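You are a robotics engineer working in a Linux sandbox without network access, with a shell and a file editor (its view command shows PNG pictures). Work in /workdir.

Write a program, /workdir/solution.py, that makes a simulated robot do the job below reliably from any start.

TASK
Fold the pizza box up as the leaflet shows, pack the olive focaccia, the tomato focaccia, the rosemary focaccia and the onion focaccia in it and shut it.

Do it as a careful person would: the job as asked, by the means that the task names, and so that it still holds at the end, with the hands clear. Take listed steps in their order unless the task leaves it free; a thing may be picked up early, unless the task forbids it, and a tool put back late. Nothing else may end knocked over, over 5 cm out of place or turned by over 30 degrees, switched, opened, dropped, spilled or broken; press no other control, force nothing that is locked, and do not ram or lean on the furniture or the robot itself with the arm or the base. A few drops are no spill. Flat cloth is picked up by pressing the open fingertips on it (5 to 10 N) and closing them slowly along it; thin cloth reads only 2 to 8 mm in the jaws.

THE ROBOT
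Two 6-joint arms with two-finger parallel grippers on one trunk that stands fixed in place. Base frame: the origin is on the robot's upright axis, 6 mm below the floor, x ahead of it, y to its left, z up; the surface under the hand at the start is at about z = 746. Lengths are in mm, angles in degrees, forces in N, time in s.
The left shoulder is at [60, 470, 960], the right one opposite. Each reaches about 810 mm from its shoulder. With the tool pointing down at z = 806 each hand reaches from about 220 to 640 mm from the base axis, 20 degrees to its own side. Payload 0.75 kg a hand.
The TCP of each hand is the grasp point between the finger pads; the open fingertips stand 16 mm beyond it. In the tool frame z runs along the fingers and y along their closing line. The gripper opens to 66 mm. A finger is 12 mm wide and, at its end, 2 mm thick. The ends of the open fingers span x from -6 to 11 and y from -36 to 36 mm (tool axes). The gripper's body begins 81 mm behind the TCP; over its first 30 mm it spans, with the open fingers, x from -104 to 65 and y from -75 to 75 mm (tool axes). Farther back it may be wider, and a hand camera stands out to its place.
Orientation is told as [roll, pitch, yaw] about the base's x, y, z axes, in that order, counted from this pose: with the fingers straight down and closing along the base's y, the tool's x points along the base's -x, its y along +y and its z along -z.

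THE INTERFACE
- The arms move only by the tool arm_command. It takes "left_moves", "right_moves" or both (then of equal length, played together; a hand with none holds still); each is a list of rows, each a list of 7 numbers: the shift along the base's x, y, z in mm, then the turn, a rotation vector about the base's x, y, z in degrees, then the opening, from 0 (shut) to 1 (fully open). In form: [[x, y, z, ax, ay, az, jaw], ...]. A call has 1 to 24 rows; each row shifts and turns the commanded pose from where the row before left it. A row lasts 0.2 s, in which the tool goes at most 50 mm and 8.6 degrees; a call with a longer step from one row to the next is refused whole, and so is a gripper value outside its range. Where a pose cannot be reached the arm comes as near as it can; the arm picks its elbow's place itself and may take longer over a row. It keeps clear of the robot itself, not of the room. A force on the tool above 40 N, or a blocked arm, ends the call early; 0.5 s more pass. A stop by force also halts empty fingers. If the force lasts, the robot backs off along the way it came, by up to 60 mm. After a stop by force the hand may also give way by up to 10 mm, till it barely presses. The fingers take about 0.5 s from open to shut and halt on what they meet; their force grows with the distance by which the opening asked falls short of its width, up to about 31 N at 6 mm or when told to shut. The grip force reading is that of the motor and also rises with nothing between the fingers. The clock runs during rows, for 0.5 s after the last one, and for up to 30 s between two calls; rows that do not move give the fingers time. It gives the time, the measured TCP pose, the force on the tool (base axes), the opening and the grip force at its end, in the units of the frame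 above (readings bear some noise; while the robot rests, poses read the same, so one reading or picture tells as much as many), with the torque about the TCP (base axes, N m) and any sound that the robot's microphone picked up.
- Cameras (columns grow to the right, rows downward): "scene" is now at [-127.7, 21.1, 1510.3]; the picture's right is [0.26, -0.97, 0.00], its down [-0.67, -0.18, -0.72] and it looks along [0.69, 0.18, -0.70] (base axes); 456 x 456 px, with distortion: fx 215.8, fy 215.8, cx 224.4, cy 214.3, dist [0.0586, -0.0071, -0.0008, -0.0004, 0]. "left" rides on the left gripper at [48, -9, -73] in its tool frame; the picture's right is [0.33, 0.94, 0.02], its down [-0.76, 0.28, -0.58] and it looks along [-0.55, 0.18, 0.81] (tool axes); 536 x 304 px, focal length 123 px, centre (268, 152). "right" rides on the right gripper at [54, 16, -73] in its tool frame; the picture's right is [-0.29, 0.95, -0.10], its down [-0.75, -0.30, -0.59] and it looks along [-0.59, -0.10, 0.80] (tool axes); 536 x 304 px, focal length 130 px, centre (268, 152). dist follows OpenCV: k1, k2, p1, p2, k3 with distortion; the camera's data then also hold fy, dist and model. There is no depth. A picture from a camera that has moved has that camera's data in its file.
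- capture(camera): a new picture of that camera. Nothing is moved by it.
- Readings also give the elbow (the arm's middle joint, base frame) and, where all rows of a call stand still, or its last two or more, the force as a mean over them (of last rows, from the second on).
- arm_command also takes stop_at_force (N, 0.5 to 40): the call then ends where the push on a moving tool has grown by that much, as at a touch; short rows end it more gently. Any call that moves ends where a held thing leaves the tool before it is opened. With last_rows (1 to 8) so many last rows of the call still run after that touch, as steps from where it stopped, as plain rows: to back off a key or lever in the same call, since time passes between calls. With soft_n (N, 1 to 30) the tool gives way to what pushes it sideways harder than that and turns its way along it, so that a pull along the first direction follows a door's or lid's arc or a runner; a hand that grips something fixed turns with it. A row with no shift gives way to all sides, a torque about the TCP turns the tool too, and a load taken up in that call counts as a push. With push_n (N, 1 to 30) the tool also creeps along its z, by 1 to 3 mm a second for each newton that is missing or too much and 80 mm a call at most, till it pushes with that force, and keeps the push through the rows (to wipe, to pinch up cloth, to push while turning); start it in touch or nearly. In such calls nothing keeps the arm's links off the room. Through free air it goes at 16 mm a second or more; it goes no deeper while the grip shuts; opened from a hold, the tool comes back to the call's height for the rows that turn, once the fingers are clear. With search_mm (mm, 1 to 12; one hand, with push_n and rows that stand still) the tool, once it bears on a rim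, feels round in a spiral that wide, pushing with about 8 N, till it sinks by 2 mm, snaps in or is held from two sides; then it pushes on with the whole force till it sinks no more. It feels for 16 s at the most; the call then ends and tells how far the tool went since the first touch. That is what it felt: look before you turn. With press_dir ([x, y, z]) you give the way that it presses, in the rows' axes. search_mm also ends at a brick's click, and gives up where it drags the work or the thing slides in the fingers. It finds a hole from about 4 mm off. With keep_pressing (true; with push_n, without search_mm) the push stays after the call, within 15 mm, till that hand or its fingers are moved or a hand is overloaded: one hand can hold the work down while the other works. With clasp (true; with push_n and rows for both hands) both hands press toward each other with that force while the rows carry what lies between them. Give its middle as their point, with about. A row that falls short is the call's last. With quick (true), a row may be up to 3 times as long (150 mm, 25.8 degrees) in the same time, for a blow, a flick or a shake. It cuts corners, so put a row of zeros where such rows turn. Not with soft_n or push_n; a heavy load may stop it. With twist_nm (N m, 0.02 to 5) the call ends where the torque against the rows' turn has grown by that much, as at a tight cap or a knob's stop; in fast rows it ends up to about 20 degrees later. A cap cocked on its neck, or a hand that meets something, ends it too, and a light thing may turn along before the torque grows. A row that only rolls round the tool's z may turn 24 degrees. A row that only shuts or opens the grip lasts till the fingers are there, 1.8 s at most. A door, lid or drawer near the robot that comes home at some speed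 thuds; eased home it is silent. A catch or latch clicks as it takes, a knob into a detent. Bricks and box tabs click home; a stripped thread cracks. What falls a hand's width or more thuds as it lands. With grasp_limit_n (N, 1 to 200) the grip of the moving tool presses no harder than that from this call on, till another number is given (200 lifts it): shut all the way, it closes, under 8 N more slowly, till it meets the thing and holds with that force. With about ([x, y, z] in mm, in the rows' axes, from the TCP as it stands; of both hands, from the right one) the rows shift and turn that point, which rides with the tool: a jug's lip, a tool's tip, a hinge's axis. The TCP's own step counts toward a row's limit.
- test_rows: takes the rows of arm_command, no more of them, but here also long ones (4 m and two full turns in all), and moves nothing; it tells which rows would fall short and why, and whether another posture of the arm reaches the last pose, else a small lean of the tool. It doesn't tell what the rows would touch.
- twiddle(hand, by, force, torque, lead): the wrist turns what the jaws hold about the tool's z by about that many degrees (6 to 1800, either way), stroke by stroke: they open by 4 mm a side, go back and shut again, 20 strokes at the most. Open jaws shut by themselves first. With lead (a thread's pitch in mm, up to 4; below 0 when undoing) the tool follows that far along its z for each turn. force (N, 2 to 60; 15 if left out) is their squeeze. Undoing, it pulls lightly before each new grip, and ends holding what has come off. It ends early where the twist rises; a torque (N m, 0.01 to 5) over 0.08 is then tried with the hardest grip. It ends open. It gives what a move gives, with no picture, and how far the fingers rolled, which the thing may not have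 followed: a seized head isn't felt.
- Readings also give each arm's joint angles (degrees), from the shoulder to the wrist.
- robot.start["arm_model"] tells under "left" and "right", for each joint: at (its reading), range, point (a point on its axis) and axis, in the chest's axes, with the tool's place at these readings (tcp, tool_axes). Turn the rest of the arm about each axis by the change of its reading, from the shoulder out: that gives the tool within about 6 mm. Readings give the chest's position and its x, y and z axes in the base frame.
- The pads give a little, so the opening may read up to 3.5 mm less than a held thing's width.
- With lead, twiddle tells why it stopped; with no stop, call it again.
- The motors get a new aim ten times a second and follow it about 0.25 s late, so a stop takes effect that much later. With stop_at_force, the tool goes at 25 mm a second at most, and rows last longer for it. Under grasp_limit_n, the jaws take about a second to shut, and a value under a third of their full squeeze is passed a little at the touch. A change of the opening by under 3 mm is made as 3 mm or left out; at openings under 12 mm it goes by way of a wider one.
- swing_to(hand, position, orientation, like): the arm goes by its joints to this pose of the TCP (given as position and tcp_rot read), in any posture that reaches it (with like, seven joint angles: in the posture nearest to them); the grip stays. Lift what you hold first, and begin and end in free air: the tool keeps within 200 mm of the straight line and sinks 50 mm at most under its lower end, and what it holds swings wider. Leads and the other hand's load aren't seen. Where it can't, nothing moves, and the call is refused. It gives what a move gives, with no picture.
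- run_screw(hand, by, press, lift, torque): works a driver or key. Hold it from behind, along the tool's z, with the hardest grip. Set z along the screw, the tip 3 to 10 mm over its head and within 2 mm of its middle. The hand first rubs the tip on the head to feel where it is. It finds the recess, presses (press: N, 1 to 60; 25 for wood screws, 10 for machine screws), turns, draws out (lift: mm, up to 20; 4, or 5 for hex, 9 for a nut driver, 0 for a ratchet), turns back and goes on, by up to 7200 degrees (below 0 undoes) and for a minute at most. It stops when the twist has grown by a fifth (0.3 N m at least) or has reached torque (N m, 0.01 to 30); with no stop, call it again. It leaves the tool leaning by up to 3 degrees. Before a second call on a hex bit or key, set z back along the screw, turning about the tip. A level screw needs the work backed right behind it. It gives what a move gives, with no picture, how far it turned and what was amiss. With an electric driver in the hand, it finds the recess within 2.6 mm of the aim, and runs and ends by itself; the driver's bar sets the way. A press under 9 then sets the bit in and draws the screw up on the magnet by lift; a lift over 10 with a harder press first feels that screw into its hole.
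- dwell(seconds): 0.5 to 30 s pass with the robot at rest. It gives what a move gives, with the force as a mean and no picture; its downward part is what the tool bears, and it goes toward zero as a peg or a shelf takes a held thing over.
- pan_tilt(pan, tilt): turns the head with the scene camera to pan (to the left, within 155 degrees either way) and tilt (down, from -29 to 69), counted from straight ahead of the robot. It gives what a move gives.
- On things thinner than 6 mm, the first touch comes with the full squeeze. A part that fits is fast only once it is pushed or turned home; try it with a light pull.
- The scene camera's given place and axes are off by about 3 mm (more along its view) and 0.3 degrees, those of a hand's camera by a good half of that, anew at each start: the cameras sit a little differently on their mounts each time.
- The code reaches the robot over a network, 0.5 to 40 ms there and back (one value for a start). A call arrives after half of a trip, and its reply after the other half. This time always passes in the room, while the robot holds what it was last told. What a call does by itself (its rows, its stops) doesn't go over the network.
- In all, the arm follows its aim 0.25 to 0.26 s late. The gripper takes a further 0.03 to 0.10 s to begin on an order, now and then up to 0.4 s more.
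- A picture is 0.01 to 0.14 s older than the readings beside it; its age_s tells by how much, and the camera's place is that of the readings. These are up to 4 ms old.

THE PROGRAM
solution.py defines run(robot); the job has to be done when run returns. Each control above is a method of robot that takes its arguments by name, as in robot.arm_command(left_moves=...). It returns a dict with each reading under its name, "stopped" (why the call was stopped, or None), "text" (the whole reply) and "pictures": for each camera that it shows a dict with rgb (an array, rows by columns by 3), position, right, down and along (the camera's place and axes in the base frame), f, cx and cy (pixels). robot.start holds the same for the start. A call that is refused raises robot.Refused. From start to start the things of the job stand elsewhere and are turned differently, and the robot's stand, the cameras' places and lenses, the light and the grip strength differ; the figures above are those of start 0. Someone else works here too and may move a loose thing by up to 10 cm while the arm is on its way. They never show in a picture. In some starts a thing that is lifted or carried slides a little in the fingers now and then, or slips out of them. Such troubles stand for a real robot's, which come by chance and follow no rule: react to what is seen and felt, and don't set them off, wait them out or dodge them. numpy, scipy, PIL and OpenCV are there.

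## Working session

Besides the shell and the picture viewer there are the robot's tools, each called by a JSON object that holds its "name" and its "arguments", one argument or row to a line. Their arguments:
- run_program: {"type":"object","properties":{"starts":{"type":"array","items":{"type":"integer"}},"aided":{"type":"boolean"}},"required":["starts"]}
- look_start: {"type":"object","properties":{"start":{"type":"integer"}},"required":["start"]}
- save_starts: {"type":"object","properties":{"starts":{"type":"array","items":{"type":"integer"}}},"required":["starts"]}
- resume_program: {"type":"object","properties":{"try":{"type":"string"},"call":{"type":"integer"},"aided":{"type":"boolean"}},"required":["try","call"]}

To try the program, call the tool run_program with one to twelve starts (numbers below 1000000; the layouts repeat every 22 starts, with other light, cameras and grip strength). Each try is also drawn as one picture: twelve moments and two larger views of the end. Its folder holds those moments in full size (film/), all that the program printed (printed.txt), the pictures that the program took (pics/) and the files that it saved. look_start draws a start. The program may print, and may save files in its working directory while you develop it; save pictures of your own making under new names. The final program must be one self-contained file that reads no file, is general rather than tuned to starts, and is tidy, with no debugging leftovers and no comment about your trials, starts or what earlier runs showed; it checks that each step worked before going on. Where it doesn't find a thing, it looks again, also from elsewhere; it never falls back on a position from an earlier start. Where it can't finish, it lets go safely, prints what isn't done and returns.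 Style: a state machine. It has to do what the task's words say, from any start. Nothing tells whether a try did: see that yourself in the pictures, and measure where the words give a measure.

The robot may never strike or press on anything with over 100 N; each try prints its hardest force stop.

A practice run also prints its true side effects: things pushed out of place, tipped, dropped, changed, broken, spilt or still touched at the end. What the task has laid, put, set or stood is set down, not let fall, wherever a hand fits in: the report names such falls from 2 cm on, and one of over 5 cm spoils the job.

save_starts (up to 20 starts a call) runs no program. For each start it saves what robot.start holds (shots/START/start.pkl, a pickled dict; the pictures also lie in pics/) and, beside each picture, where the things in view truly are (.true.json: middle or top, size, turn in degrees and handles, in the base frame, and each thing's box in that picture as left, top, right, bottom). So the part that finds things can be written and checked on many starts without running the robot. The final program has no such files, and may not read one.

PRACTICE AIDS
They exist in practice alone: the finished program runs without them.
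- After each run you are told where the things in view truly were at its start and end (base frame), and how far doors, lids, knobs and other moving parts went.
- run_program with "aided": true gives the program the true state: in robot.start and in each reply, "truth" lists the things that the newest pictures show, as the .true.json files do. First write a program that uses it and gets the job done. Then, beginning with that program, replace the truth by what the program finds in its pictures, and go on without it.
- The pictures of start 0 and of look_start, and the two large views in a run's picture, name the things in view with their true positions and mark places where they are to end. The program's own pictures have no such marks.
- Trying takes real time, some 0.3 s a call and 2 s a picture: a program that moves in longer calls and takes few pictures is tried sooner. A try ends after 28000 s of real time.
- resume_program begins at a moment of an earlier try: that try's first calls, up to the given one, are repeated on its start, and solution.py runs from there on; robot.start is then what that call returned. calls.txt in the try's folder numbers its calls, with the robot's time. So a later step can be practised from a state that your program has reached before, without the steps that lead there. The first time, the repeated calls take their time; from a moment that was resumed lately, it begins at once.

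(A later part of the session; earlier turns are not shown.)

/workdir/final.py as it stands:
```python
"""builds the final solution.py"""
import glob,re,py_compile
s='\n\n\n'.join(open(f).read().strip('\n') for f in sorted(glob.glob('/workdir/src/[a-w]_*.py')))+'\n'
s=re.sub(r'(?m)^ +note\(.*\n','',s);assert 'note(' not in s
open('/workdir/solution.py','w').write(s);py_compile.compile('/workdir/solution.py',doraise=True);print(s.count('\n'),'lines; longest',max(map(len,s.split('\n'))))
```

{"name": "run_program", "arguments": {
  "starts": [110,113,121,122,123,124,125,126],
  "aided": true
}}

```text
start 110: the program ran to its end; ended at 1647 s after 829 calls; force stops 0; side effects: none; picture: runs/104_start110/film.png
truly, at the start (base frame, mm): pizza box middle [386.0, 265.0, 748.0], turned -14.0 degrees; olive focaccia middle [342.0, -114.0, 770.0], turned -11.0 degrees; pizza box inside top [387.0, 267.0, 749.0], turned -14.0 degrees; tomato focaccia middle [394.0, -64.0, 770.0], turned 48.0 degrees; rosemary focaccia middle [465.0, -85.0, 770.0], turned -84.0 degrees; onion focaccia middle [404.0, -181.0, 770.0], turned -129.0 degrees; serving board middle [404.0, -99.0, 753.0], turned 144.0 degrees; pizza box front wall middle [361.0, 162.0, 748.0], turned to -0.0 degrees (shut 90.0, open 0.0); pizza box wall top middle [355.0, 136.0, 748.0], turned to -0.0 degrees (shut 90.0, open 0.0); pizza box left front ear middle [239.0, 191.0, 748.0], turned to -0.0 degrees (shut 90.0, open 0.0); pizza box inner wall middle [348.0, 110.0, 748.0], turned to -0.0 degrees (shut 90.0, open 0.0); pizza box left side middle [264.0, 295.0, 748.0], turned to 0.0 degrees (shut 90.0, open 0.0); pizza box right front ear middle [483.0, 131.0, 748.0], turned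 to -0.0 degrees (shut 90.0, open 0.0); pizza box right side middle [508.0, 235.0, 748.0], turned to 0.0 degrees (shut 90.0, open 0.0); pizza box back wall middle [412.0, 368.0, 748.0], turned to -0.0 degrees (shut 90.0, open 0.0); pizza box left back ear middle [290.0, 397.0, 748.0], turned to 0.0 degrees (shut 90.0, open 0.0)
truly, at the end (base frame, mm): pizza box middle [388.0, 203.0, 748.0], turned -3.0 degrees; pizza box wall top middle [384.0, 124.0, 796.0], turned to 89.9 degrees (shut 90.0, open 0.0); pizza box front wall middle [383.0, 121.0, 772.0], turned to 89.4 degrees (shut 90.0, open 0.0); pizza box inner wall middle [384.0, 128.0, 772.0], turned to 89.3 degrees (shut 90.0, open 0.0); pizza box lid flap middle [384.0, 133.0, 773.0], turned to 85.9 degrees (shut 90.0, open 0.0); pizza box lid middle [388.0, 210.0, 794.0], turned to 93.7 degrees (shut 90.0, open 0.0); pizza box left lid wing middle [295.0, 213.0, 776.0], turned to 100.1 degrees (shut 90.0, open 0.0); pizza box left side middle [287.0, 209.0, 772.0], turned to 89.6 degrees (shut 90.0, open 0.0); pizza box back wall middle [393.0, 285.0, 772.0], turned to 87.5 degrees (shut 90.0, open 0.0); pizza box right side middle [489.0, 197.0, 772.0], turned to 91.6 degrees (shut 90.0, open 0.0); serving board middle [404.0, -99.0, 753.0], turned 144.0 degrees
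truly, parts that move: pizza box front wall turns from 90 (shut) to 0 (open) degrees: -0 at the start, -0 to 91.3 on the way, 89.4 at the end; pizza box wall top turns from 90 (shut) to 0 (open) degrees: -0 at the start, -0 to 121 on the way, 89.9 at the end; pizza box left front ear turns from 90 (shut) to 0 (open) degrees: -0 at the start, -30.9 to 155.5 on the way, 89.6 at the end; pizza box inner wall turns from 90 (shut) to 0 (open) degrees: -0 at the start, -0 to 108.2 on the way, 89.3 at the end; pizza box left side turns from 90 (shut) to 0 (open) degrees: 0 at the start, 0 to 149.2 on the way, 89.6 at the end; pizza box right front ear turns from 90 (shut) to 0 (open) degrees: -0 at the start, -7 to 147.3 on the way, 89.6 at the end; pizza box right side turns from 90 (shut) to 0 (open) degrees: 0 at the start, 0 to 139.4 on the way, 91.6 at the end; pizza box back wall turns from 90 (shut) to 0 (open) degrees: -0 at the start, -1.7 to 90.7 on the way, 87.5 at the end
#49 CAL off[7 -3 1] L[1 -0 0 -0 -3 0] R[1 0 -1 -4 0 0] 0.49
The box is folded, holds the four focaccias and is shut.
['#829 DID 14 shut_lid [388 203]y-3 back=88 flap=86 lid=94 nbe=89']

start 113: the program ran to its end; ended at 1469 s after 751 calls; force stops 0; side effects: none; picture: runs/104_start113/film.png
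truly, at the start (base frame, mm): pizza box middle [389.0, 184.0, 736.0], turned 8.0 degrees; olive focaccia middle [522.0, -178.0, 756.0], turned 122.0 degrees; pizza box inside top [388.0, 185.0, 738.0], turned 8.0 degrees; tomato focaccia middle [595.0, -137.0, 756.0], turned 152.0 degrees; rosemary focaccia middle [455.0, -140.0, 756.0], turned -134.0 degrees; onion focaccia middle [523.0, -84.0, 756.0], turned 88.0 degrees; pizza box left front ear middle [280.0, 59.0, 736.0], turned to -0.0 degrees (shut 90.0, open 0.0); pizza box left side middle [264.0, 165.0, 736.0], turned to 0.0 degrees (shut 90.0, open 0.0); pizza box front wall middle [404.0, 79.0, 736.0], turned to -0.0 degrees (shut 90.0, open 0.0); pizza box wall top middle [408.0, 52.0, 736.0], turned to -0.0 degrees (shut 90.0, open 0.0); pizza box inner wall middle [412.0, 25.0, 736.0], turned to -0.0 degrees (shut 90.0, open 0.0); serving board middle [517.0, -133.0, 741.0], turned -134.0 degrees; pizza box left back ear middle [249.0, 270.0, 736.0], turned to 0.0 degrees (shut 90.0, open 0.0); pizza box back wall middle [374.0, 288.0, 736.0], turned to -0.0 degrees (shut 90.0, open 0.0); pizza box right front ear middle [528.0, 95.0, 736.0], turned to -0.0 degrees (shut 90.0, open 0.0); pizza box right side middle [513.0, 202.0, 736.0], turned to 0.0 degrees (shut 90.0, open 0.0)
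truly, at the end (base frame, mm): pizza box middle [385.0, 115.0, 736.0], turned -3.0 degrees; pizza box wall top middle [381.0, 37.0, 784.0], turned to 90.1 degrees (shut 90.0, open 0.0); pizza box lid flap middle [382.0, 45.0, 765.0], turned to 87.1 degrees (shut 90.0, open 0.0); pizza box front wall middle [381.0, 34.0, 760.0], turned to 89.4 degrees (shut 90.0, open 0.0); pizza box inner wall middle [381.0, 41.0, 761.0], turned to 89.1 degrees (shut 90.0, open 0.0); pizza box left lid wing middle [291.0, 124.0, 766.0], turned to 99.9 degrees (shut 90.0, open 0.0); pizza box lid middle [385.0, 122.0, 784.0], turned to 92.5 degrees (shut 90.0, open 0.0); pizza box left side middle [283.0, 120.0, 760.0], turned to 89.5 degrees (shut 90.0, open 0.0); pizza box left back ear middle [314.0, 197.0, 760.0], turned to 89.4 degrees (shut 90.0, open 0.0); pizza box back wall middle [389.0, 198.0, 760.0], turned to 87.4 degrees (shut 90.0, open 0.0); pizza box right side middle [487.0, 111.0, 760.0], turned to 89.5 degrees (shut 90.0, open 0.0); serving board middle [517.0, -132.0, 741.0], turned -134.0 degrees; leaflet middle [650.0, 442.0, 867.0], turned -83.0 degrees
truly, parts that move: pizza box left front ear turns from 90 (shut) to 0 (open) degrees: -0 at the start, -31.8 to 143.1 on the way, 89.6 at the end; pizza box left side turns from 90 (shut) to 0 (open) degrees: 0 at the start, 0 to 149.5 on the way, 89.5 at the end; pizza box front wall turns from 90 (shut) to 0 (open) degrees: -0 at the start, -0.6 to 90.5 on the way, 89.4 at the end; pizza box wall top turns from 90 (shut) to 0 (open) degrees: -0 at the start, -0 to 112.9 on the way, 90.1 at the end; pizza box inner wall turns from 90 (shut) to 0 (open) degrees: -0 at the start, -0 to 108.8 on the way, 89.1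 at the end; pizza box left back ear turns from 90 (shut) to 0 (open) degrees: 0 at the start, -32.2 to 166 on the way, 89.4 at the end; pizza box back wall turns from 90 (shut) to 0 (open) degrees: -0 at the start, -1.5 to 90.6 on the way, 87.4 at the end; pizza box right front ear turns from 90 (shut) to 0 (open) degrees: -0 at the start, -9.6 to 146.8 on the way, 89.6 at the end
#48 CAL off[-3 1 3] L[1 -0 -0 -2 1 -2] R[1 0 0 -3 -2 -5] 0.52
#487 TROUBLE the far wing did not fold flat [328 50]y-8 back=40 fw=76
Starting over with folding in the far wing because the far wing did not fold flat.
The box is folded, holds the four focaccias and is shut.
['#751 DID 14 shut_lid [385 115]y-3 back=87 flap=87 lid=92']

start 121: the program ran to its end; ended at 1315 s after 658 calls; force stops 0; side effects: none; picture: runs/104_start121/film.png
truly, at the start (base frame, mm): pizza box middle [361.0, 65.0, 736.0], turned -27.0 degrees; olive focaccia middle [307.0, -293.0, 757.0], turned -59.0 degrees; pizza box inside top [362.0, 67.0, 738.0], turned -27.0 degrees; tomato focaccia middle [380.0, -208.0, 757.0], turned 85.0 degrees; rosemary focaccia middle [394.0, -362.0, 757.0], turned -89.0 degrees; onion focaccia middle [435.0, -299.0, 757.0], turned 178.0 degrees; pizza box front wall middle [314.0, -29.0, 736.0], turned to -0.0 degrees (shut 90.0, open 0.0); pizza box wall top middle [302.0, -54.0, 736.0], turned to -0.0 degrees (shut 90.0, open 0.0); pizza box inner wall middle [290.0, -78.0, 736.0], turned to 0.0 degrees (shut 90.0, open 0.0); pizza box left front ear middle [201.0, 25.0, 736.0], turned to -0.0 degrees (shut 90.0, open 0.0); pizza box left side middle [249.0, 121.0, 736.0], turned to 0.0 degrees (shut 90.0, open 0.0); pizza box right front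 ear middle [426.0, -87.0, 736.0], turned to -0.0 degrees (shut 90.0, open 0.0); pizza box right side middle [474.0, 9.0, 736.0], turned to 0.0 degrees (shut 90.0, open 0.0); pizza box back wall middle [408.0, 160.0, 736.0], turned to -0.0 degrees (shut 90.0, open 0.0); pizza box left back ear middle [296.0, 215.0, 736.0], turned to 0.0 degrees (shut 90.0, open 0.0); pizza box right back ear middle [520.0, 103.0, 736.0], turned to 0.0 degrees (shut 90.0, open 0.0)
truly, at the end (base frame, mm): pizza box middle [403.0, 10.0, 736.0], turned -2.0 degrees; pizza box wall top middle [401.0, -68.0, 784.0], turned to 88.3 degrees (shut 90.0, open 0.0); pizza box front wall middle [401.0, -72.0, 760.0], turned to 89.4 degrees (shut 90.0, open 0.0); pizza box inner wall middle [401.0, -64.0, 761.0], turned to 90.9 degrees (shut 90.0, open 0.0); pizza box lid flap middle [401.0, -60.0, 762.0], turned to 86.2 degrees (shut 90.0, open 0.0); pizza box left lid wing middle [310.0, 18.0, 765.0], turned to 101.3 degrees (shut 90.0, open 0.0); pizza box lid middle [404.0, 17.0, 783.0], turned to 93.5 degrees (shut 90.0, open 0.0); pizza box left side middle [302.0, 14.0, 760.0], turned to 89.6 degrees (shut 90.0, open 0.0); pizza box back wall middle [406.0, 93.0, 760.0], turned to 87.5 degrees (shut 90.0, open 0.0); serving board middle [383.0, -288.0, 741.0], turned -140.0 degrees; pizza box right side middle [505.0, 7.0, 760.0], turned to 89.6 degrees (shut 90.0, open 0.0); leaflet middle [679.0, -4.0, 867.0], turned -99.0 degrees
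truly, parts that move: pizza box front wall turns from 90 (shut) to 0 (open) degrees: -0 at the start, -0 to 91.1 on the way, 89.4 at the end; pizza box wall top turns from 90 (shut) to 0 (open) degrees: -0 at the start, -0 to 112.8 on the way, 88.3 at the end; pizza box inner wall turns from 90 (shut) to 0 (open) degrees: 0 at the start, 0 to 108.9 on the way, 90.9 at the end; pizza box left front ear turns from 90 (shut) to 0 (open) degrees: -0 at the start, -27.5 to 149.2 on the way, 89.6 at the end; pizza box left side turns from 90 (shut) to 0 (open) degrees: 0 at the start, 0 to 148 on the way, 89.6 at the end; pizza box right front ear turns from 90 (shut) to 0 (open) degrees: -0 at the start, -14 to 147.1 on the way, 89.6 at the end; pizza box right side turns from 90 (shut) to 0 (open) degrees: 0 at the start, 0 to 142.8 on the way, 89.6 at the end; pizza box back wall turns from 90 (shut) to 0 (open) degrees: -0 at the start, -1.4 to 90.6 on the way, 87.5 at the end
#48 CAL off[-6 4 1] L[1 0 -0 -3 2 2] R[0 -0 0 1 -1 0] 0.49
The box is folded, holds the four focaccias and is shut.
['#658 DID 14 shut_lid [403 10]y-2 back=88 flap=86 lid=94 nbe=89']

start 122: the program ran to its end; ended at 1335 s after 668 calls; force stops 0; side effects: none; picture: runs/104_start122/film.png
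truly, at the start (base frame, mm): pizza box middle [434.0, 71.0, 747.0], turned -3.0 degrees; olive focaccia middle [382.0, -209.0, 769.0], turned -10.0 degrees; pizza box inside top [434.0, 73.0, 748.0], turned -3.0 degrees; tomato focaccia middle [407.0, -306.0, 769.0], turned -25.0 degrees; rosemary focaccia middle [499.0, -318.0, 769.0], turned 9.0 degrees; onion focaccia middle [491.0, -202.0, 769.0], turned 149.0 degrees; serving board middle [439.0, -271.0, 752.0], turned -179.0 degrees; pizza box left front ear middle [302.0, -29.0, 747.0], turned to -0.0 degrees (shut 90.0, open 0.0); pizza box left side middle [309.0, 79.0, 747.0], turned to 0.0 degrees (shut 90.0, open 0.0); pizza box front wall middle [428.0, -34.0, 747.0], turned to -0.0 degrees (shut 90.0, open 0.0); pizza box wall top middle [426.0, -62.0, 747.0], turned to -0.0 degrees (shut 90.0, open 0.0); pizza box inner wall middle [425.0, -89.0, 747.0], turned to -0.0 degrees (shut 90.0, open 0.0); pizza box left back ear middle [315.0, 184.0, 747.0], turned to 0.0 degrees (shut 90.0, open 0.0); pizza box back wall middle [441.0, 177.0, 747.0], turned to -0.0 degrees (shut 90.0, open 0.0); pizza box right front ear middle [553.0, -44.0, 747.0], turned to -0.0 degrees (shut 90.0, open 0.0); pizza box right side middle [560.0, 64.0, 747.0], turned to 0.0 degrees (shut 90.0, open 0.0)
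truly, at the end (base frame, mm): pizza box wall top middle [392.0, -81.0, 795.0], turned to 88.2 degrees (shut 90.0, open 0.0); pizza box front wall middle [392.0, -85.0, 771.0], turned to 89.4 degrees (shut 90.0, open 0.0); pizza box inner wall middle [392.0, -78.0, 771.0], turned to 90.9 degrees (shut 90.0, open 0.0); pizza box lid flap middle [392.0, -73.0, 771.0], turned to 85.9 degrees (shut 90.0, open 0.0); pizza box left lid wing middle [300.0, 3.0, 774.0], turned to 100.5 degrees (shut 90.0, open 0.0); pizza box lid middle [393.0, 4.0, 793.0], turned to 93.8 degrees (shut 90.0, open 0.0); pizza box left side middle [292.0, -1.0, 771.0], turned to 91.6 degrees (shut 90.0, open 0.0); pizza box back wall middle [395.0, 80.0, 771.0], turned to 87.5 degrees (shut 90.0, open 0.0); serving board middle [439.0, -271.0, 752.0], turned -179.0 degrees; pizza box right side middle [495.0, -5.0, 771.0], turned to 89.6 degrees (shut 90.0, open 0.0); leaflet middle [695.0, 122.0, 878.0], turned -87.0 degrees
truly, parts that move: pizza box left front ear turns from 90 (shut) to 0 (open) degrees: -0 at the start, -26 to 156.2 on the way, 89.6 at the end; pizza box left side turns from 90 (shut) to 0 (open) degrees: 0 at the start, 0 to 147.5 on the way, 91.6 at the end; pizza box front wall turns from 90 (shut) to 0 (open) degrees: -0 at the start, -0 to 90.6 on the way, 89.4 at the end; pizza box wall top turns from 90 (shut) to 0 (open) degrees: -0 at the start, -0 to 112.7 on the way, 88.2 at the end; pizza box inner wall turns from 90 (shut) to 0 (open) degrees: -0 at the start, -0 to 109.3 on the way, 90.9 at the end; pizza box left back ear turns from 90 (shut) to 0 (open) degrees: 0 at the start, -26.4 to 168.1 on the way, 90.3 at the end; pizza box back wall turns from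 90 (shut) to 0 (open) degrees: -0 at the start, -1.4 to 90.7 on the way, 87.5 at the end; pizza box right front ear turns from 90 (shut) to 0 (open) degrees: -0 at the start, -10.6 to 144.8 on the way, 89.6 at the end
#47 CAL off[-0 3 3] L[-0 -0 -0 -0 2 -1] R[0 -0 -0 0 -0 3] 0.49
The box is folded, holds the four focaccias and is shut.
['#668 DID 14 shut_lid [393 -3]y-1 back=88 flap=86 lid=94']

start 123: the program ran to its end; ended at 1571 s after 803 calls; force stops 0; side effects: none; picture: runs/104_start123/film.png
truly, at the start (base frame, mm): pizza box middle [382.0, 184.0, 746.0], turned 5.0 degrees; olive focaccia middle [551.0, -109.0, 768.0], turned 175.0 degrees; pizza box inside top [381.0, 186.0, 748.0], turned 5.0 degrees; tomato focaccia middle [562.0, -199.0, 768.0], turned 174.0 degrees; rosemary focaccia middle [473.0, -211.0, 768.0], turned -137.0 degrees; onion focaccia middle [444.0, -122.0, 768.0], turned 15.0 degrees; pizza box left side middle [256.0, 173.0, 746.0], turned to 0.0 degrees (shut 90.0, open 0.0); pizza box left front ear middle [266.0, 66.0, 746.0], turned to -0.0 degrees (shut 90.0, open 0.0); pizza box inner wall middle [395.0, 24.0, 746.0], turned to 0.0 degrees (shut 90.0, open 0.0); pizza box wall top middle [393.0, 51.0, 746.0], turned to -0.0 degrees (shut 90.0, open 0.0); serving board middle [523.0, -156.0, 751.0], turned -76.0 degrees; pizza box front wall middle [391.0, 78.0, 746.0], turned to -0.0 degrees (shut 90.0, open 0.0); pizza box left back ear middle [248.0, 278.0, 746.0], turned to 0.0 degrees (shut 90.0, open 0.0); pizza box back wall middle [373.0, 289.0, 746.0], turned to -0.0 degrees (shut 90.0, open 0.0); pizza box right front ear middle [516.0, 88.0, 746.0], turned to -0.0 degrees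 (shut 90.0, open 0.0); pizza box right side middle [507.0, 195.0, 746.0], turned to 0.0 degrees (shut 90.0, open 0.0)
truly, at the end (base frame, mm): pizza box middle [382.0, 29.0, 746.0], turned -3.0 degrees; pizza box wall top middle [378.0, -50.0, 794.0], turned to 89.8 degrees (shut 90.0, open 0.0); pizza box front wall middle [377.0, -53.0, 770.0], turned to 89.4 degrees (shut 90.0, open 0.0); pizza box inner wall middle [378.0, -46.0, 771.0], turned to 89.4 degrees (shut 90.0, open 0.0); pizza box lid flap middle [378.0, -41.0, 771.0], turned to 86.3 degrees (shut 90.0, open 0.0); pizza box lid middle [382.0, 36.0, 793.0], turned to 93.4 degrees (shut 90.0, open 0.0); pizza box left lid wing middle [289.0, 38.0, 774.0], turned to 100.0 degrees (shut 90.0, open 0.0); pizza box left side middle [281.0, 35.0, 770.0], turned to 89.7 degrees (shut 90.0, open 0.0); pizza box left back ear middle [312.0, 110.0, 770.0], turned to 92.2 degrees (shut 90.0, open 0.0); pizza box back wall middle [387.0, 111.0, 770.0], turned to 87.7 degrees (shut 90.0, open 0.0); pizza box right side middle [483.0, 23.0, 770.0], turned to 91.5 degrees (shut 90.0, open 0.0); serving board middle [522.0, -156.0, 751.0], turned -76.0 degrees; leaflet middle [665.0, 210.0, 877.0], turned -89.0 degrees
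truly, parts that move: pizza box left side turns from 90 (shut) to 0 (open) degrees: 0 at the start, 0 to 148.6 on the way, 89.7 at the end; pizza box left front ear turns from 90 (shut) to 0 (open) degrees: -0 at the start, -28.6 to 152.9 on the way, 89.6 at the end; pizza box inner wall turns from 90 (shut) to 0 (open) degrees: 0 at the start, 0 to 105.4 on the way, 89.4 at the end; pizza box wall top turns from 90 (shut) to 0 (open) degrees: -0 at the start, -0 to 122 on the way, 89.8 at the end; pizza box front wall turns from 90 (shut) to 0 (open) degrees: -0 at the start, -0 to 91.4 on the way, 89.4 at the end; pizza box left back ear turns from 90 (shut) to 0 (open) degrees: 0 at the start, -28.9 to 170.6 on the way, 92.2 at the end; pizza box back wall turns from 90 (shut) to 0 (open) degrees: -0 at the start, -1.4 to 90.7 on the way, 87.7 at the end; pizza box right front ear turns from 90 (shut) to 0 (open) degrees: -0 at the start, -15.1 to 148.7 on the way, 89.6 at the end
#50 CAL off[2 1 2] L[-0 0 -0 -0 -0 -2] R[-1 -1 0 3 0 1] 0.47
#297 TROUBLE stopped in row 8 (left hand): the held thing left the tool; the commanded pose is now the [391 142]y1 ns=86
Starting over with creasing the front wall because stopped in row 8 (left hand): the held thing left the tool; the commanded pose is now the measured one.
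The box is folded, holds the four focaccias and is shut.
['#803 DID 14 shut_lid [382 29]y-3 back=88 flap=86 lid=93 nbe=92']

start 124: the program ran to its end; ended at 1390 s after 723 calls; force stops 0; side effects: none; picture: runs/104_start124/film.png
truly, at the start (base frame, mm): pizza box middle [330.0, -22.0, 751.0], turned 11.0 degrees; olive focaccia middle [466.0, -370.0, 771.0], turned -18.0 degrees; pizza box inside top [330.0, -20.0, 752.0], turned 11.0 degrees; tomato focaccia middle [376.0, -285.0, 771.0], turned -170.0 degrees; rosemary focaccia middle [370.0, -360.0, 771.0], turned -118.0 degrees; onion focaccia middle [492.0, -252.0, 771.0], turned 158.0 degrees; pizza box left side middle [207.0, -46.0, 751.0], turned to 0.0 degrees (shut 90.0, open 0.0); pizza box front wall middle [350.0, -126.0, 751.0], turned to -0.0 degrees (shut 90.0, open 0.0); pizza box left front ear middle [228.0, -151.0, 751.0], turned to -0.0 degrees (shut 90.0, open 0.0); pizza box wall top middle [356.0, -152.0, 751.0], turned to -0.0 degrees (shut 90.0, open 0.0); pizza box back wall middle [310.0, 82.0, 751.0], turned to -0.0 degrees (shut 90.0, open 0.0); pizza box left back ear middle [187.0, 57.0, 751.0], turned to 0.0 degrees (shut 90.0, open 0.0); pizza box inner wall middle [361.0, -179.0, 751.0], turned to -0.0 degrees (shut 90.0, open 0.0); serving board middle [431.0, -315.0, 755.0], turned -85.0 degrees; pizza box right side middle [454.0, 2.0, 751.0], turned to 0.0 degrees (shut 90.0, open 0.0); pizza box right front ear middle [474.0, -103.0, 751.0], turned to -0.0 degrees (shut 90.0, open 0.0)
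truly, at the end (base frame, mm): pizza box wall top middle [391.0, -61.0, 799.0], turned to 89.7 degrees (shut 90.0, open 0.0); pizza box lid flap middle [391.0, -53.0, 780.0], turned to 87.2 degrees (shut 90.0, open 0.0); pizza box front wall middle [391.0, -64.0, 775.0], turned to 89.4 degrees (shut 90.0, open 0.0); pizza box inner wall middle [391.0, -57.0, 775.0], turned to 89.4 degrees (shut 90.0, open 0.0); pizza box left lid wing middle [298.0, 22.0, 781.0], turned to 99.5 degrees (shut 90.0, open 0.0); pizza box lid middle [392.0, 24.0, 799.0], turned to 92.4 degrees (shut 90.0, open 0.0); pizza box left side middle [291.0, 18.0, 775.0], turned to 91.2 degrees (shut 90.0, open 0.0); pizza box back wall middle [393.0, 100.0, 775.0], turned to 87.4 degrees (shut 90.0, open 0.0); pizza box right side middle [494.0, 16.0, 775.0], turned to 89.5 degrees (shut 90.0, open 0.0); serving board middle [431.0, -315.0, 755.0], turned -85.0 degrees; leaflet middle [681.0, 133.0, 882.0], turned -92.0 degrees
truly, parts that move: pizza box left side turns from 90 (shut) to 0 (open) degrees: 0 at the start, 0 to 146.4 on the way, 91.2 at the end; pizza box front wall turns from 90 (shut) to 0 (open) degrees: -0 at the start, -0 to 90.9 on the way, 89.4 at the end; pizza box left front ear turns from 90 (shut) to 0 (open) degrees: -0 at the start, -22.9 to 151.9 on the way, 89.6 at the end; pizza box wall top turns from 90 (shut) to 0 (open) degrees: -0 at the start, -0 to 122.3 on the way, 89.7 at the end; pizza box back wall turns from 90 (shut) to 0 (open) degrees: -0 at the start, -1.5 to 90.7 on the way, 87.4 at the end; pizza box left back ear turns from 90 (shut) to 0 (open) degrees: 0 at the start, -23.2 to 169.4 on the way, 89.8 at the end; pizza box inner wall turns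 from 90 (shut) to 0 (open) degrees: -0 at the start, -0 to 107.5 on the way, 89.4 at the end; pizza box right side turns from 90 (shut) to 0 (open) degrees: 0 at the start, 0 to 142.6 on the way, 89.5 at the end
#48 CAL off[-4 -1 -0] L[1 0 0 -2 -0 2] R[-0 1 -0 -0 1 -1] 0.51
#639 TROUBLE the focaccia is not between the fingers [390 18]y-1
Starting over with packing the focaccias because the focaccia is not between the fingers.
The box is folded, holds the four focaccias and is shut.
['#723 DID 14 shut_lid [392 17]y-1 back=87 fbe=90 flap=87 lid=92']

start 125: the program ran to its end; ended at 1649 s after 846 calls; force stops 0; side effects: none; picture: runs/104_start125/film.png
truly, at the start (base frame, mm): pizza box middle [296.0, 197.0, 745.0], turned -7.0 degrees; olive focaccia middle [396.0, -267.0, 766.0], turned 127.0 degrees; pizza box inside top [296.0, 198.0, 746.0], turned -7.0 degrees; tomato focaccia middle [295.0, -203.0, 766.0], turned -88.0 degrees; rosemary focaccia middle [412.0, -183.0, 766.0], turned 86.0 degrees; onion focaccia middle [305.0, -288.0, 766.0], turned -2.0 degrees; pizza box right front ear middle [407.0, 75.0, 745.0], turned to -0.0 degrees (shut 90.0, open 0.0); pizza box wall top middle [280.0, 64.0, 745.0], turned to -0.0 degrees (shut 90.0, open 0.0); pizza box front wall middle [283.0, 91.0, 745.0], turned to -0.0 degrees (shut 90.0, open 0.0); pizza box inner wall middle [276.0, 38.0, 745.0], turned to -0.0 degrees (shut 90.0, open 0.0); pizza box right side middle [420.0, 181.0, 745.0], turned to 0.0 degrees (shut 90.0, open 0.0); serving board middle [349.0, -233.0, 749.0], turned 92.0 degrees; pizza box left side middle [171.0, 212.0, 745.0], turned to 0.0 degrees (shut 90.0, open 0.0); pizza box right back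 ear middle [433.0, 286.0, 745.0], turned to 0.0 degrees (shut 90.0, open 0.0); pizza box back wall middle [308.0, 302.0, 745.0], turned to -0.0 degrees (shut 90.0, open 0.0); leaflet middle [638.0, 224.0, 876.0], turned -101.0 degrees
truly, at the end (base frame, mm): pizza box wall top middle [386.0, 19.0, 793.0], turned to 91.3 degrees (shut 90.0, open 0.0); pizza box front wall middle [386.0, 16.0, 769.0], turned to 89.4 degrees (shut 90.0, open 0.0); pizza box inner wall middle [386.0, 23.0, 769.0], turned to 87.9 degrees (shut 90.0, open 0.0); pizza box lid flap middle [386.0, 27.0, 768.0], turned to 85.3 degrees (shut 90.0, open 0.0); pizza box left lid wing middle [292.0, 101.0, 772.0], turned to 100.6 degrees (shut 90.0, open 0.0); pizza box left side middle [285.0, 97.0, 769.0], turned to 91.3 degrees (shut 90.0, open 0.0); pizza box lid middle [386.0, 104.0, 790.0], turned to 94.4 degrees (shut 90.0, open 0.0); pizza box back wall middle [385.0, 180.0, 769.0], turned to 87.6 degrees (shut 90.0, open 0.0); pizza box right side middle [487.0, 98.0, 769.0], turned to 91.5 degrees (shut 90.0, open 0.0); serving board middle [349.0, -233.0, 749.0], turned 92.0 degrees; leaflet middle [642.0, 223.0, 876.0], turned -100.0 degrees
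truly, parts that move: pizza box right front ear turns from 90 (shut) to 0 (open) degrees: -0 at the start, -18.8 to 147.2 on the way, 89.6 at the end; pizza box wall top turns from 90 (shut) to 0 (open) degrees: -0 at the start, -0 to 117.6 on the way, 91.3 at the end; pizza box front wall turns from 90 (shut) to 0 (open) degrees: -0 at the start, -0 to 90.6 on the way, 89.4 at the end; pizza box inner wall turns from 90 (shut) to 0 (open) degrees: -0 at the start, -0 to 106.8 on the way, 87.9 at the end; pizza box right side turns from 90 (shut) to 0 (open) degrees: 0 at the start, 0 to 144.8 on the way, 91.5 at the end; pizza box left side turns from 90 (shut) to 0 (open) degrees: 0 at the start, 0 to 149.1 on the way, 91.3 at the end; pizza box right back ear turns from 90 (shut) to 0 (open) degrees: 0 at the start, -19.1 to 164.6 on the way, 90.3 at the end; pizza box back wall turns from 90 (shut) to 0 (open) degrees: -0 at the start, -1.6 to 90.8 on the way, 87.6 at the end
#49 CAL off[-4 -1 4] L[1 -0 -0 -2 1 2] R[0 -1 0 -1 1 -1] 0.48
#555 TROUBLE the far wing did not fold flat [338 70]y1 back=40 fw=77 lid=-0
Starting over with folding in the far wing because the far wing did not fold flat.
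#723 TROUBLE a focaccia is no longer where it was [381 3]y-4
Starting over with packing the focaccias because a focaccia is no longer where it was.
The box is folded, holds the four focaccias and is shut.
['#846 DID 14 shut_lid [386 97]y0 back=88 flap=85 lid=94']

start 126: the program ran to its end; ended at 1302 s after 653 calls; force stops 0; side effects: none; picture: runs/104_start126/film.png
truly, at the start (base frame, mm): pizza box middle [402.0, 67.0, 750.0], turned 5.0 degrees; olive focaccia middle [311.0, -193.0, 771.0], turned 98.0 degrees; pizza box inside top [402.0, 69.0, 752.0], turned 5.0 degrees; tomato focaccia middle [286.0, -312.0, 771.0], turned 86.0 degrees; rosemary focaccia middle [375.0, -297.0, 771.0], turned -17.0 degrees; onion focaccia middle [391.0, -230.0, 771.0], turned 49.0 degrees; serving board middle [341.0, -256.0, 755.0], turned -9.0 degrees; pizza box left side middle [277.0, 57.0, 750.0], turned to 0.0 degrees (shut 90.0, open 0.0); pizza box left back ear middle [268.0, 161.0, 750.0], turned to 0.0 degrees (shut 90.0, open 0.0); pizza box left front ear middle [286.0, -50.0, 750.0], turned to -0.0 degrees (shut 90.0, open 0.0); pizza box inner wall middle [416.0, -92.0, 750.0], turned to -0.0 degrees (shut 90.0, open 0.0); pizza box back wall middle [393.0, 173.0, 750.0], turned to -0.0 degrees (shut 90.0, open 0.0); pizza box front wall middle [411.0, -38.0, 750.0], turned to -0.0 degrees (shut 90.0, open 0.0); pizza box wall top middle [413.0, -65.0, 750.0], turned to -0.0 degrees (shut 90.0, open 0.0); pizza box left lid wing middle [269.0, 266.0, 750.0], turned to 0.0 degrees (shut 90.0, open 0.0); pizza box lid middle [384.0, 273.0, 750.0], turned to 0.0 degrees (shut 90.0, open 0.0)
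truly, at the end (base frame, mm): pizza box middle [414.0, 39.0, 750.0], turned -17.0 degrees; pizza box wall top middle [391.0, -37.0, 798.0], turned to 87.8 degrees (shut 90.0, open 0.0); pizza box lid flap middle [394.0, -29.0, 778.0], turned to 87.0 degrees (shut 90.0, open 0.0); pizza box front wall middle [390.0, -40.0, 774.0], turned to 89.4 degrees (shut 90.0, open 0.0); pizza box inner wall middle [393.0, -33.0, 775.0], turned to 91.3 degrees (shut 90.0, open 0.0); pizza box left lid wing middle [325.0, 70.0, 780.0], turned to 99.5 degrees (shut 90.0, open 0.0); pizza box lid middle [416.0, 45.0, 798.0], turned to 92.7 degrees (shut 90.0, open 0.0); pizza box left side middle [317.0, 68.0, 774.0], turned to 89.5 degrees (shut 90.0, open 0.0); pizza box back wall middle [438.0, 118.0, 774.0], turned to 87.5 degrees (shut 90.0, open 0.0); pizza box right side middle [511.0, 9.0, 774.0], turned to 89.5 degrees (shut 90.0, open 0.0); serving board middle [340.0, -256.0, 755.0], turned -9.0 degrees; leaflet middle [703.0, 84.0, 881.0], turned -76.0 degrees
truly, parts that move: pizza box left side turns from 90 (shut) to 0 (open) degrees: 0 at the start, 0 to 148.4 on the way, 89.5 at the end; pizza box left back ear turns from 90 (shut) to 0 (open) degrees: 0 at the start, -28 to 167.9 on the way, 90.4 at the end; pizza box left front ear turns from 90 (shut) to 0 (open) degrees: -0 at the start, -27.8 to 152.9 on the way, 89.6 at the end; pizza box inner wall turns from 90 (shut) to 0 (open) degrees: -0 at the start, -0 to 108.4 on the way, 91.3 at the end; pizza box back wall turns from 90 (shut) to 0 (open) degrees: -0 at the start, -1.6 to 90.6 on the way, 87.5 at the end; pizza box front wall turns from 90 (shut) to 0 (open) degrees: -0 at the start, -0 to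 91.1 on the way, 89.4 at the end; pizza box wall top turns from 90 (shut) to 0 (open) degrees: -0 at the start, -0 to 115.7 on the way, 87.8 at the end; pizza box left lid wing turns from 90 (shut) to 0 (open) degrees: 0 at the start, -0.9 to 172 on the way, 99.5 at the end
#47 CAL off[-5 2 1] L[0 -0 0 -1 2 0] R[-1 -0 0 3 1 1] 0.50
The box is folded, holds the four focaccias and is shut.
['#653 DID 14 shut_lid [414 39]y-17 back=88 fbe=90 flap=87 lid=93 nbe=90']
```

```bash
cd /workdir; grep -h -B7 -A3 "not between" runs/104_start124/detail.txt | cut -c1-130; for r in 104_start113 104_start125 101_start114 101_start227; do echo $r; awk '/DID 9/,/DID 10/' runs/$r/detail.txt | grep -v "PUT\|side grip" | cut -c1-125; done
```

```text
#619 PACKED 3/3 0 ol[36 42 11]-1 to[-38 39 11]-0 ro[35 -26 11]-1 [390 18]y-1
#621 hues [[-44, 4, 20]] [390 18]y-1
#621 grips pitch=5 lean=5 cost=0.5 [390 18]y-1
#623 piece on err[1 -2 1] -0 moved=4.8 [390 18]y-1
#627 piece on err[2 -2 1] -0 moved=1.4 [390 18]y-1
#635 GRASP r[104 -264 15] off[3 2 1] F[1 1 0] w42 [390 18]y-1
!! 636 stopped in row 6 (right hand) the held thing left the tool; the commanded pose is now the measured one
#639 TROUBLE the focaccia is not between the fingers [390 18]y-1
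#645 glance m0.59 e[2 3]0.5
#650 look m0.68 e[1 1]0.3
#653 PACKED 3/3 0 ol[37 42 11]-1 to[-37 39 11]-0 ro[37 -26 11]-1 [390 18]y-1
104_start113
#465 DID 9 raise_back [330 45]y-9 back=40 lid=0
#470 pinch l[122 203 102] off[-0 -1 1] F[-3 -0 1] w2 [330 45]y-9
#473 twisted l[83 193 116] off[0 2 -1] F[4 0 -1] w2 [329 46]y-9 back=42 fw=123 flap=-9 lid=-2
#482 squeeze l[51 199 111] off[4 2 2] F[2 -2 -1] w55 [324 50]y-6 back=38 fw=93 flap=-1 lid=-1
#483 squeeze l[52 204 106] off[5 2 2] F[-4 2 2] w45 [325 51]y-7 tilt1 back=36 fw=108
#484 squeeze l[53 208 99] off[2 2 1] F[-7 4 3] w29 [328 51]y-8 tilt1 fw=130
#485 flat l[54 208 99] off[3 2 1] F[-4 3 2] w29 [329 51]y-8 tilt1
#487 TROUBLE the far wing did not fold flat [328 50]y-8 back=40 fw=76
#493 glance m0.44 e[-2 -1]-0.1 fw=69/76
#501 look m0.58 e[-1 1]0.5 fw=69/76
#505 glance m0.46 e[-1 0]0.3 fw=69/76
#515 squeeze l[49 199 109] off[2 -1 3] F[0 0 -0] w47 [323 53]y-5 back=36 fw=119 lid=2
!! 516 stopped in row 3 (left hand) the held thing left the tool; the commanded pose is now the measured one
#519 squeeze l[49 203 100] off[2 -0 -1] F[-2 0 0] w19 [327 52]y-7 back=39 fw=166 lid=-1
#520 squeeze l[52 206 96] off[1 -2 -0] F[-3 1 1] w8 [328 52]y-8 back=37 fw=172
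#521 flat l[52 206 95] off[1 -2 -0] F[-3 2 1] w8 [328 51]y-8
#529 look m0.67 e[-2 0]0.1
#529 DID 10 fold_wing [328 51]y-8 back=40 fw=102
104_start125
#533 DID 9 raise_back [341 66]y-0 back=39 lid=0
#539 pinch l[122 204 99] off[0 -0 -1] F[-3 0 1] w2 [341 66]y-0
#542 twisted l[84 192 116] off[1 0 0] F[3 -1 -2] w2 [341 67]y0 back=42 fw=122 flap=-8 lid=-3
#550 squeeze l[54 198 112] off[7 -0 5] F[5 -0 1] w55 [334 69]y3 back=36 fw=95 flap=-1 lid=5
#551 squeeze l[51 203 106] off[4 0 3] F[-3 3 6] w47 [335 70]y3 back=29 fw=108 lid=11
#552 squeeze l[53 207 98] off[2 0 1] F[-4 4 5] w31 [338 70]y1 back=28 fw=131
#553 flat l[53 207 98] off[2 0 1] F[-3 4 4] w30 [338 70]y1 lid=10
#555 TROUBLE the far wing did not fold flat [338 70]y1 back=40 fw=77 lid=-0
#561 glance m0.52 e[0 3]-0.1
#568 look m0.71 e[-1 0]0.0
#572 glance m0.62 e[-1 1]-0.2
#582 squeeze l[51 198 113] off[4 -1 5] F[3 -2 -0] w52 [331 72]y4 back=36 fw=107 inner=93 lid=4
#583 squeeze l[48 202 106] off[2 -0 4] F[-5 4 7] w42 [331 73]y3 back=30 fw=122 lid=10
#584 squeeze l[51 206 97] off[-0 -1 0] F[-3 2 1] w8 [336 72]y1 back=38 fw=172 lid=-0
#585 flat l[51 206 97] off[0 -1 -0] F[-2 2 1] w8 [336 72]y1
#593 look m0.75 e[-2 -0]-0.1
#593 DID 10 fold_wing [336 72]y0 back=39 fw=98
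101_start114
#452 DID 9 raise_back [390 59]y-2 back=39 lid=0
#456 pinch l[122 203 100] off[0 -1 -0] F[1 1 1] w2 [390 59]y-2 back=41
#459 twisted l[84 191 116] off[1 1 -1] F[4 -1 -2] w2 [390 60]y-2 back=42 fw=122 flap=-8 lid=-2
#467 squeeze l[53 197 114] off[6 -1 6] F[4 -2 1] w56 [384 62]y2 back=38 fw=94 flap=-1 lid=4
#468 squeeze l[52 203 108] off[5 1 4] F[-3 3 3] w46 [385 63]y1 back=32 fw=109 lid=7
#469 squeeze l[54 206 102] off[3 -0 4] F[-3 3 4] w30 [387 63]y-1 back=31 fw=132
#470 flat l[54 206 102] off[3 -0 4] F[-4 3 4] w30 [387 62]y-1
#472 TROUBLE the far wing did not fold flat [387 62]y-1 back=41 fw=76 lid=-0
#478 glance m0.63 e[-3 2]-0.4
#485 look m0.70 e[-1 1]0.0
#489 glance m0.64 e[-2 1]-0.1
#496 squeeze l[50 196 114] off[3 -1 6] F[3 -2 -0] w52 [382 65]y2 back=37 fw=109 inner=94 lid=5 top=87
#497 squeeze l[47 202 106] off[0 1 3] F[-7 4 4] w36 [383 66]y1 back=35 fw=133 lid=4
#498 squeeze l[50 205 98] off[-1 -1 -0] F[-4 1 2] w8 [387 64]y-1 back=39 fw=172 lid=-1
#499 flat l[50 205 98] off[-1 -1 -0] F[-4 1 1] w8 [387 64]y-0
#507 look m0.76 e[-1 1]-0.3
#507 DID 10 fold_wing [388 64]y-1 fw=99
101_start227
#447 DID 9 raise_back [391 101]y-2 back=40 lid=0
#454 pinch l[121 205 100] off[-1 1 -1] F[2 -0 -0] w2 [391 101]y-2 fw=-0
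#457 twisted l[85 193 115] off[2 2 -2] F[5 1 -1] w2 [390 101]y-2 fw=122 flap=-8
#466 squeeze l[52 199 113] off[5 1 5] F[3 1 0] w54 [383 104]y1 back=37 fw=95 flap=-1 lid=3
#467 squeeze l[51 203 107] off[4 2 4] F[-6 4 7] w46 [384 105]y0 back=30 fw=108 lid=9
#468 squeeze l[52 207 102] off[1 1 3] F[-5 3 6] w31 [386 106]y-1 back=29 fw=131
#469 flat l[52 207 101] off[1 1 2] F[-3 4 5] w30 [387 105]y-1
#471 TROUBLE the far wing did not fold flat [387 105]y-1 back=41 fw=76 lid=-0
#477 glance m0.50 e[-3 3]0.7 fw=69/76
#484 look m0.68 e[-3 1]0.1
#488 glance m0.69 e[-2 1]-0.3
#496 squeeze l[51 199 112] off[4 0 5] F[3 -1 1] w52 [380 113]y3 back=37 fw=108 inner=95 lid=2 top=86
#497 squeeze l[48 204 106] off[2 1 4] F[-7 3 5] w41 [381 113]y2 back=31 fw=124 lid=8
#498 squeeze l[50 208 95] off[-1 1 -1] F[-5 1 1] w8 [386 112]y-0 back=37 fw=172 lid=-0
#499 flat l[50 208 96] off[-1 1 -1] F[-5 2 1] w8 [386 112]y-0
#507 look m0.72 e[-3 -1]0.4
#507 DID 10 fold_wing [387 111]y-1 back=40 fw=99
```

```bash
cd /workdir; grep -n "def twisting_pose" -A26 src/g_strokes.py; for r in 104_start110 104_start121 104_start122 104_start124 104_start126; do echo $r; awk '/DID 9/,/DID 10/' runs/$r/detail.txt | grep "pinch\|twisted\|squeeze" | head -3| cut -c1-125; done; grep -h "PACKED 4" runs/104*/detail.txt | cut -c1-120
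```

```text
123:def twisting_pose(box, name, angle):
124-    """A grip holds a wing or the flap at an angle; for the flap the lid dips to spare the wrist."""
125-    radius, dip = (10, box.angle["back"] - 16) if name == "flap" else (25, 0)
126-    lowered = box.folded({"back": box.angle["back"] - dip * np.interp(angle, [70, 124], [0, 1])})
127-    return rim_pose(lowered, name, angle, radius * cosd(angle), radius * sind(angle))
128-
129-
130-def flattening_pose(box, name, twist, inward, jaw=1.0, below=3.0):
131-    """One finger is under the lid and the other outside a standing wing."""
132-    return rim_pose(box, name, -twist, -inward, -below - 5 * sind(twist), pad(1, jaw))
133-
134-
135-def closing_stroke(box, slope):
136-    """The front finger leads the lid shut while the other backs the box."""
137-    T = box.folded({"back": min(slope, 90), "lid": max(0, slope - 90)}).place("lid")
138-    lean = np.interp(slope, [40, 90, 136, 162, 180], [62, 47, 45, 28, 20])
139-    along = np.interp(slope, [40, 95, 136], [132, 85, (OPENING * cosd(lean) - 1) / -cosd(max(slope, 136))])
140-    place = apply(T, [-25, 129.7 + along, -CARD / 2 - np.interp(slope, [40, 70, 150], [8, 2, 1])])
141-    return tip_at(place, box.pose[:3, :3] @ rx(-lean) @ DOWN, pad(-1)), 1.0, np.interp(slope, [40, 125], [0, 5]) * T[:3, 2]
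142-
143-
144-def fence_pose(box, x, y, z, lean=42):
145-    """The right hand leans in from the front, under the closing lid."""
146-    return box.pose @ tip_at([x, y, z], attitude(-90, lean, 90))
147-
148-
149-def piece_grip(piece, pitch, roll=0.0):
104_start110
#554 pinch l[121 203 100] off[-1 -1 -0] F[-0 1 1] w2 [363 132]y-1
#557 twisted l[83 192 116] off[-0 1 -0] F[3 -0 -2] w2 [362 133]y-1 back=42 fw=122 flap=-9 lid=-3
#565 squeeze l[52 199 114] off[5 1 6] F[3 -1 -0] w54 [357 135]y2 back=38 fw=98 flap=-1 lid=2
104_start121
#435 pinch l[122 203 101] off[-0 0 -2] F[-2 1 1] w2 [402 7]y-1
#438 twisted l[83 190 118] off[-0 0 -0] F[4 -1 -2] w2 [401 8]y-0 back=43 fw=123 flap=-9 lid=-2
#446 squeeze l[54 196 117] off[7 0 7] F[5 1 1] w54 [395 11]y3 back=39 fw=95 flap=-1 lid=3
104_start122
#458 pinch l[122 204 101] off[-0 -0 0] F[1 -1 -1] w2 [386 1]y-0 back=40
#461 twisted l[84 193 114] off[1 2 -2] F[5 -0 -1] w2 [385 1]y0 fw=123 flap=-12 lid=-1
#470 squeeze l[52 199 114] off[5 0 6] F[3 1 1] w53 [379 1]y4 back=37 fw=98 flap=-1 lid=2
104_start124
#471 pinch l[121 205 99] off[-1 -1 0] F[3 -0 -1] w2 [384 19]y1 back=39
#474 twisted l[84 196 115] off[1 3 -0] F[5 0 -1] w2 [383 20]y2 back=42 fw=122 flap=-14 lid=-3
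#482 squeeze l[52 201 112] off[6 1 6] F[4 -1 0] w55 [378 20]y5 back=36 fw=96 flap=-1 lid=4
104_start126
#421 pinch l[123 203 103] off[1 -0 2] F[-0 -0 -1] w2 [404 91]y2
#424 twisted l[84 192 118] off[1 2 0] F[4 -1 -1] w2 [404 92]y2 back=42 fw=122 flap=-6 lid=-2
#433 squeeze l[51 197 115] off[5 -0 6] F[4 -2 -0] w54 [397 94]y6 back=38 fw=97 flap=-1 lid=3
#761 PACKED 4/4 0 ol[36 35 12]0 to[-37 37 12]0 ro[35 -29 12]-1 on[-37 -32 12]-1 [317 116]y-38
#683 PACKED 4/4 0 ol[38 40 12]-0 to[-37 44 12]-0 ro[34 -28 12]-0 on[-37 -27 12]-0 [329 44]y-9
#609 PACKED 4/4 0 ol[33 38 11]-1 to[-39 41 11]-4 ro[35 -31 11]-4 on[-40 -32 11]-1 [403 9]y-2
#622 PACKED 4/4 0 ol[37 38 12]-2 to[-38 38 12]1 ro[36 -32 12]-1 on[-38 -33 12]-1 [390 -2]y-1
#755 PACKED 4/4 0 ol[36 38 12]1 to[-37 35 12]-0 ro[36 -30 12]1 on[-37 -31 12]-0 [379 28]y-4
#676 PACKED 4/4 0 ol[37 42 11]-1 to[-37 39 11]-0 ro[37 -26 11]-1 on[-37 -30 11]-0 [390 18]y-1
#780 PACKED 4/4 0 ol[33 37 12]-1 to[-41 35 12]-0 ro[35 -31 12]-0 on[-40 -29 12]-0 [381 3]y-4
#604 PACKED 4/4 0 ol[37 36 12]-0 to[-37 40 12]-0 ro[36 -30 12]1 on[-38 -28 12]-0 [412 38]y-17
```

```bash
cd /workdir; python3 final.py; cp solution.py final_105.py; python3 -m pyflakes solution.py 2>&1 | head
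```

```text
1961 lines; longest 148
python3.13: No module named pyflakes
```

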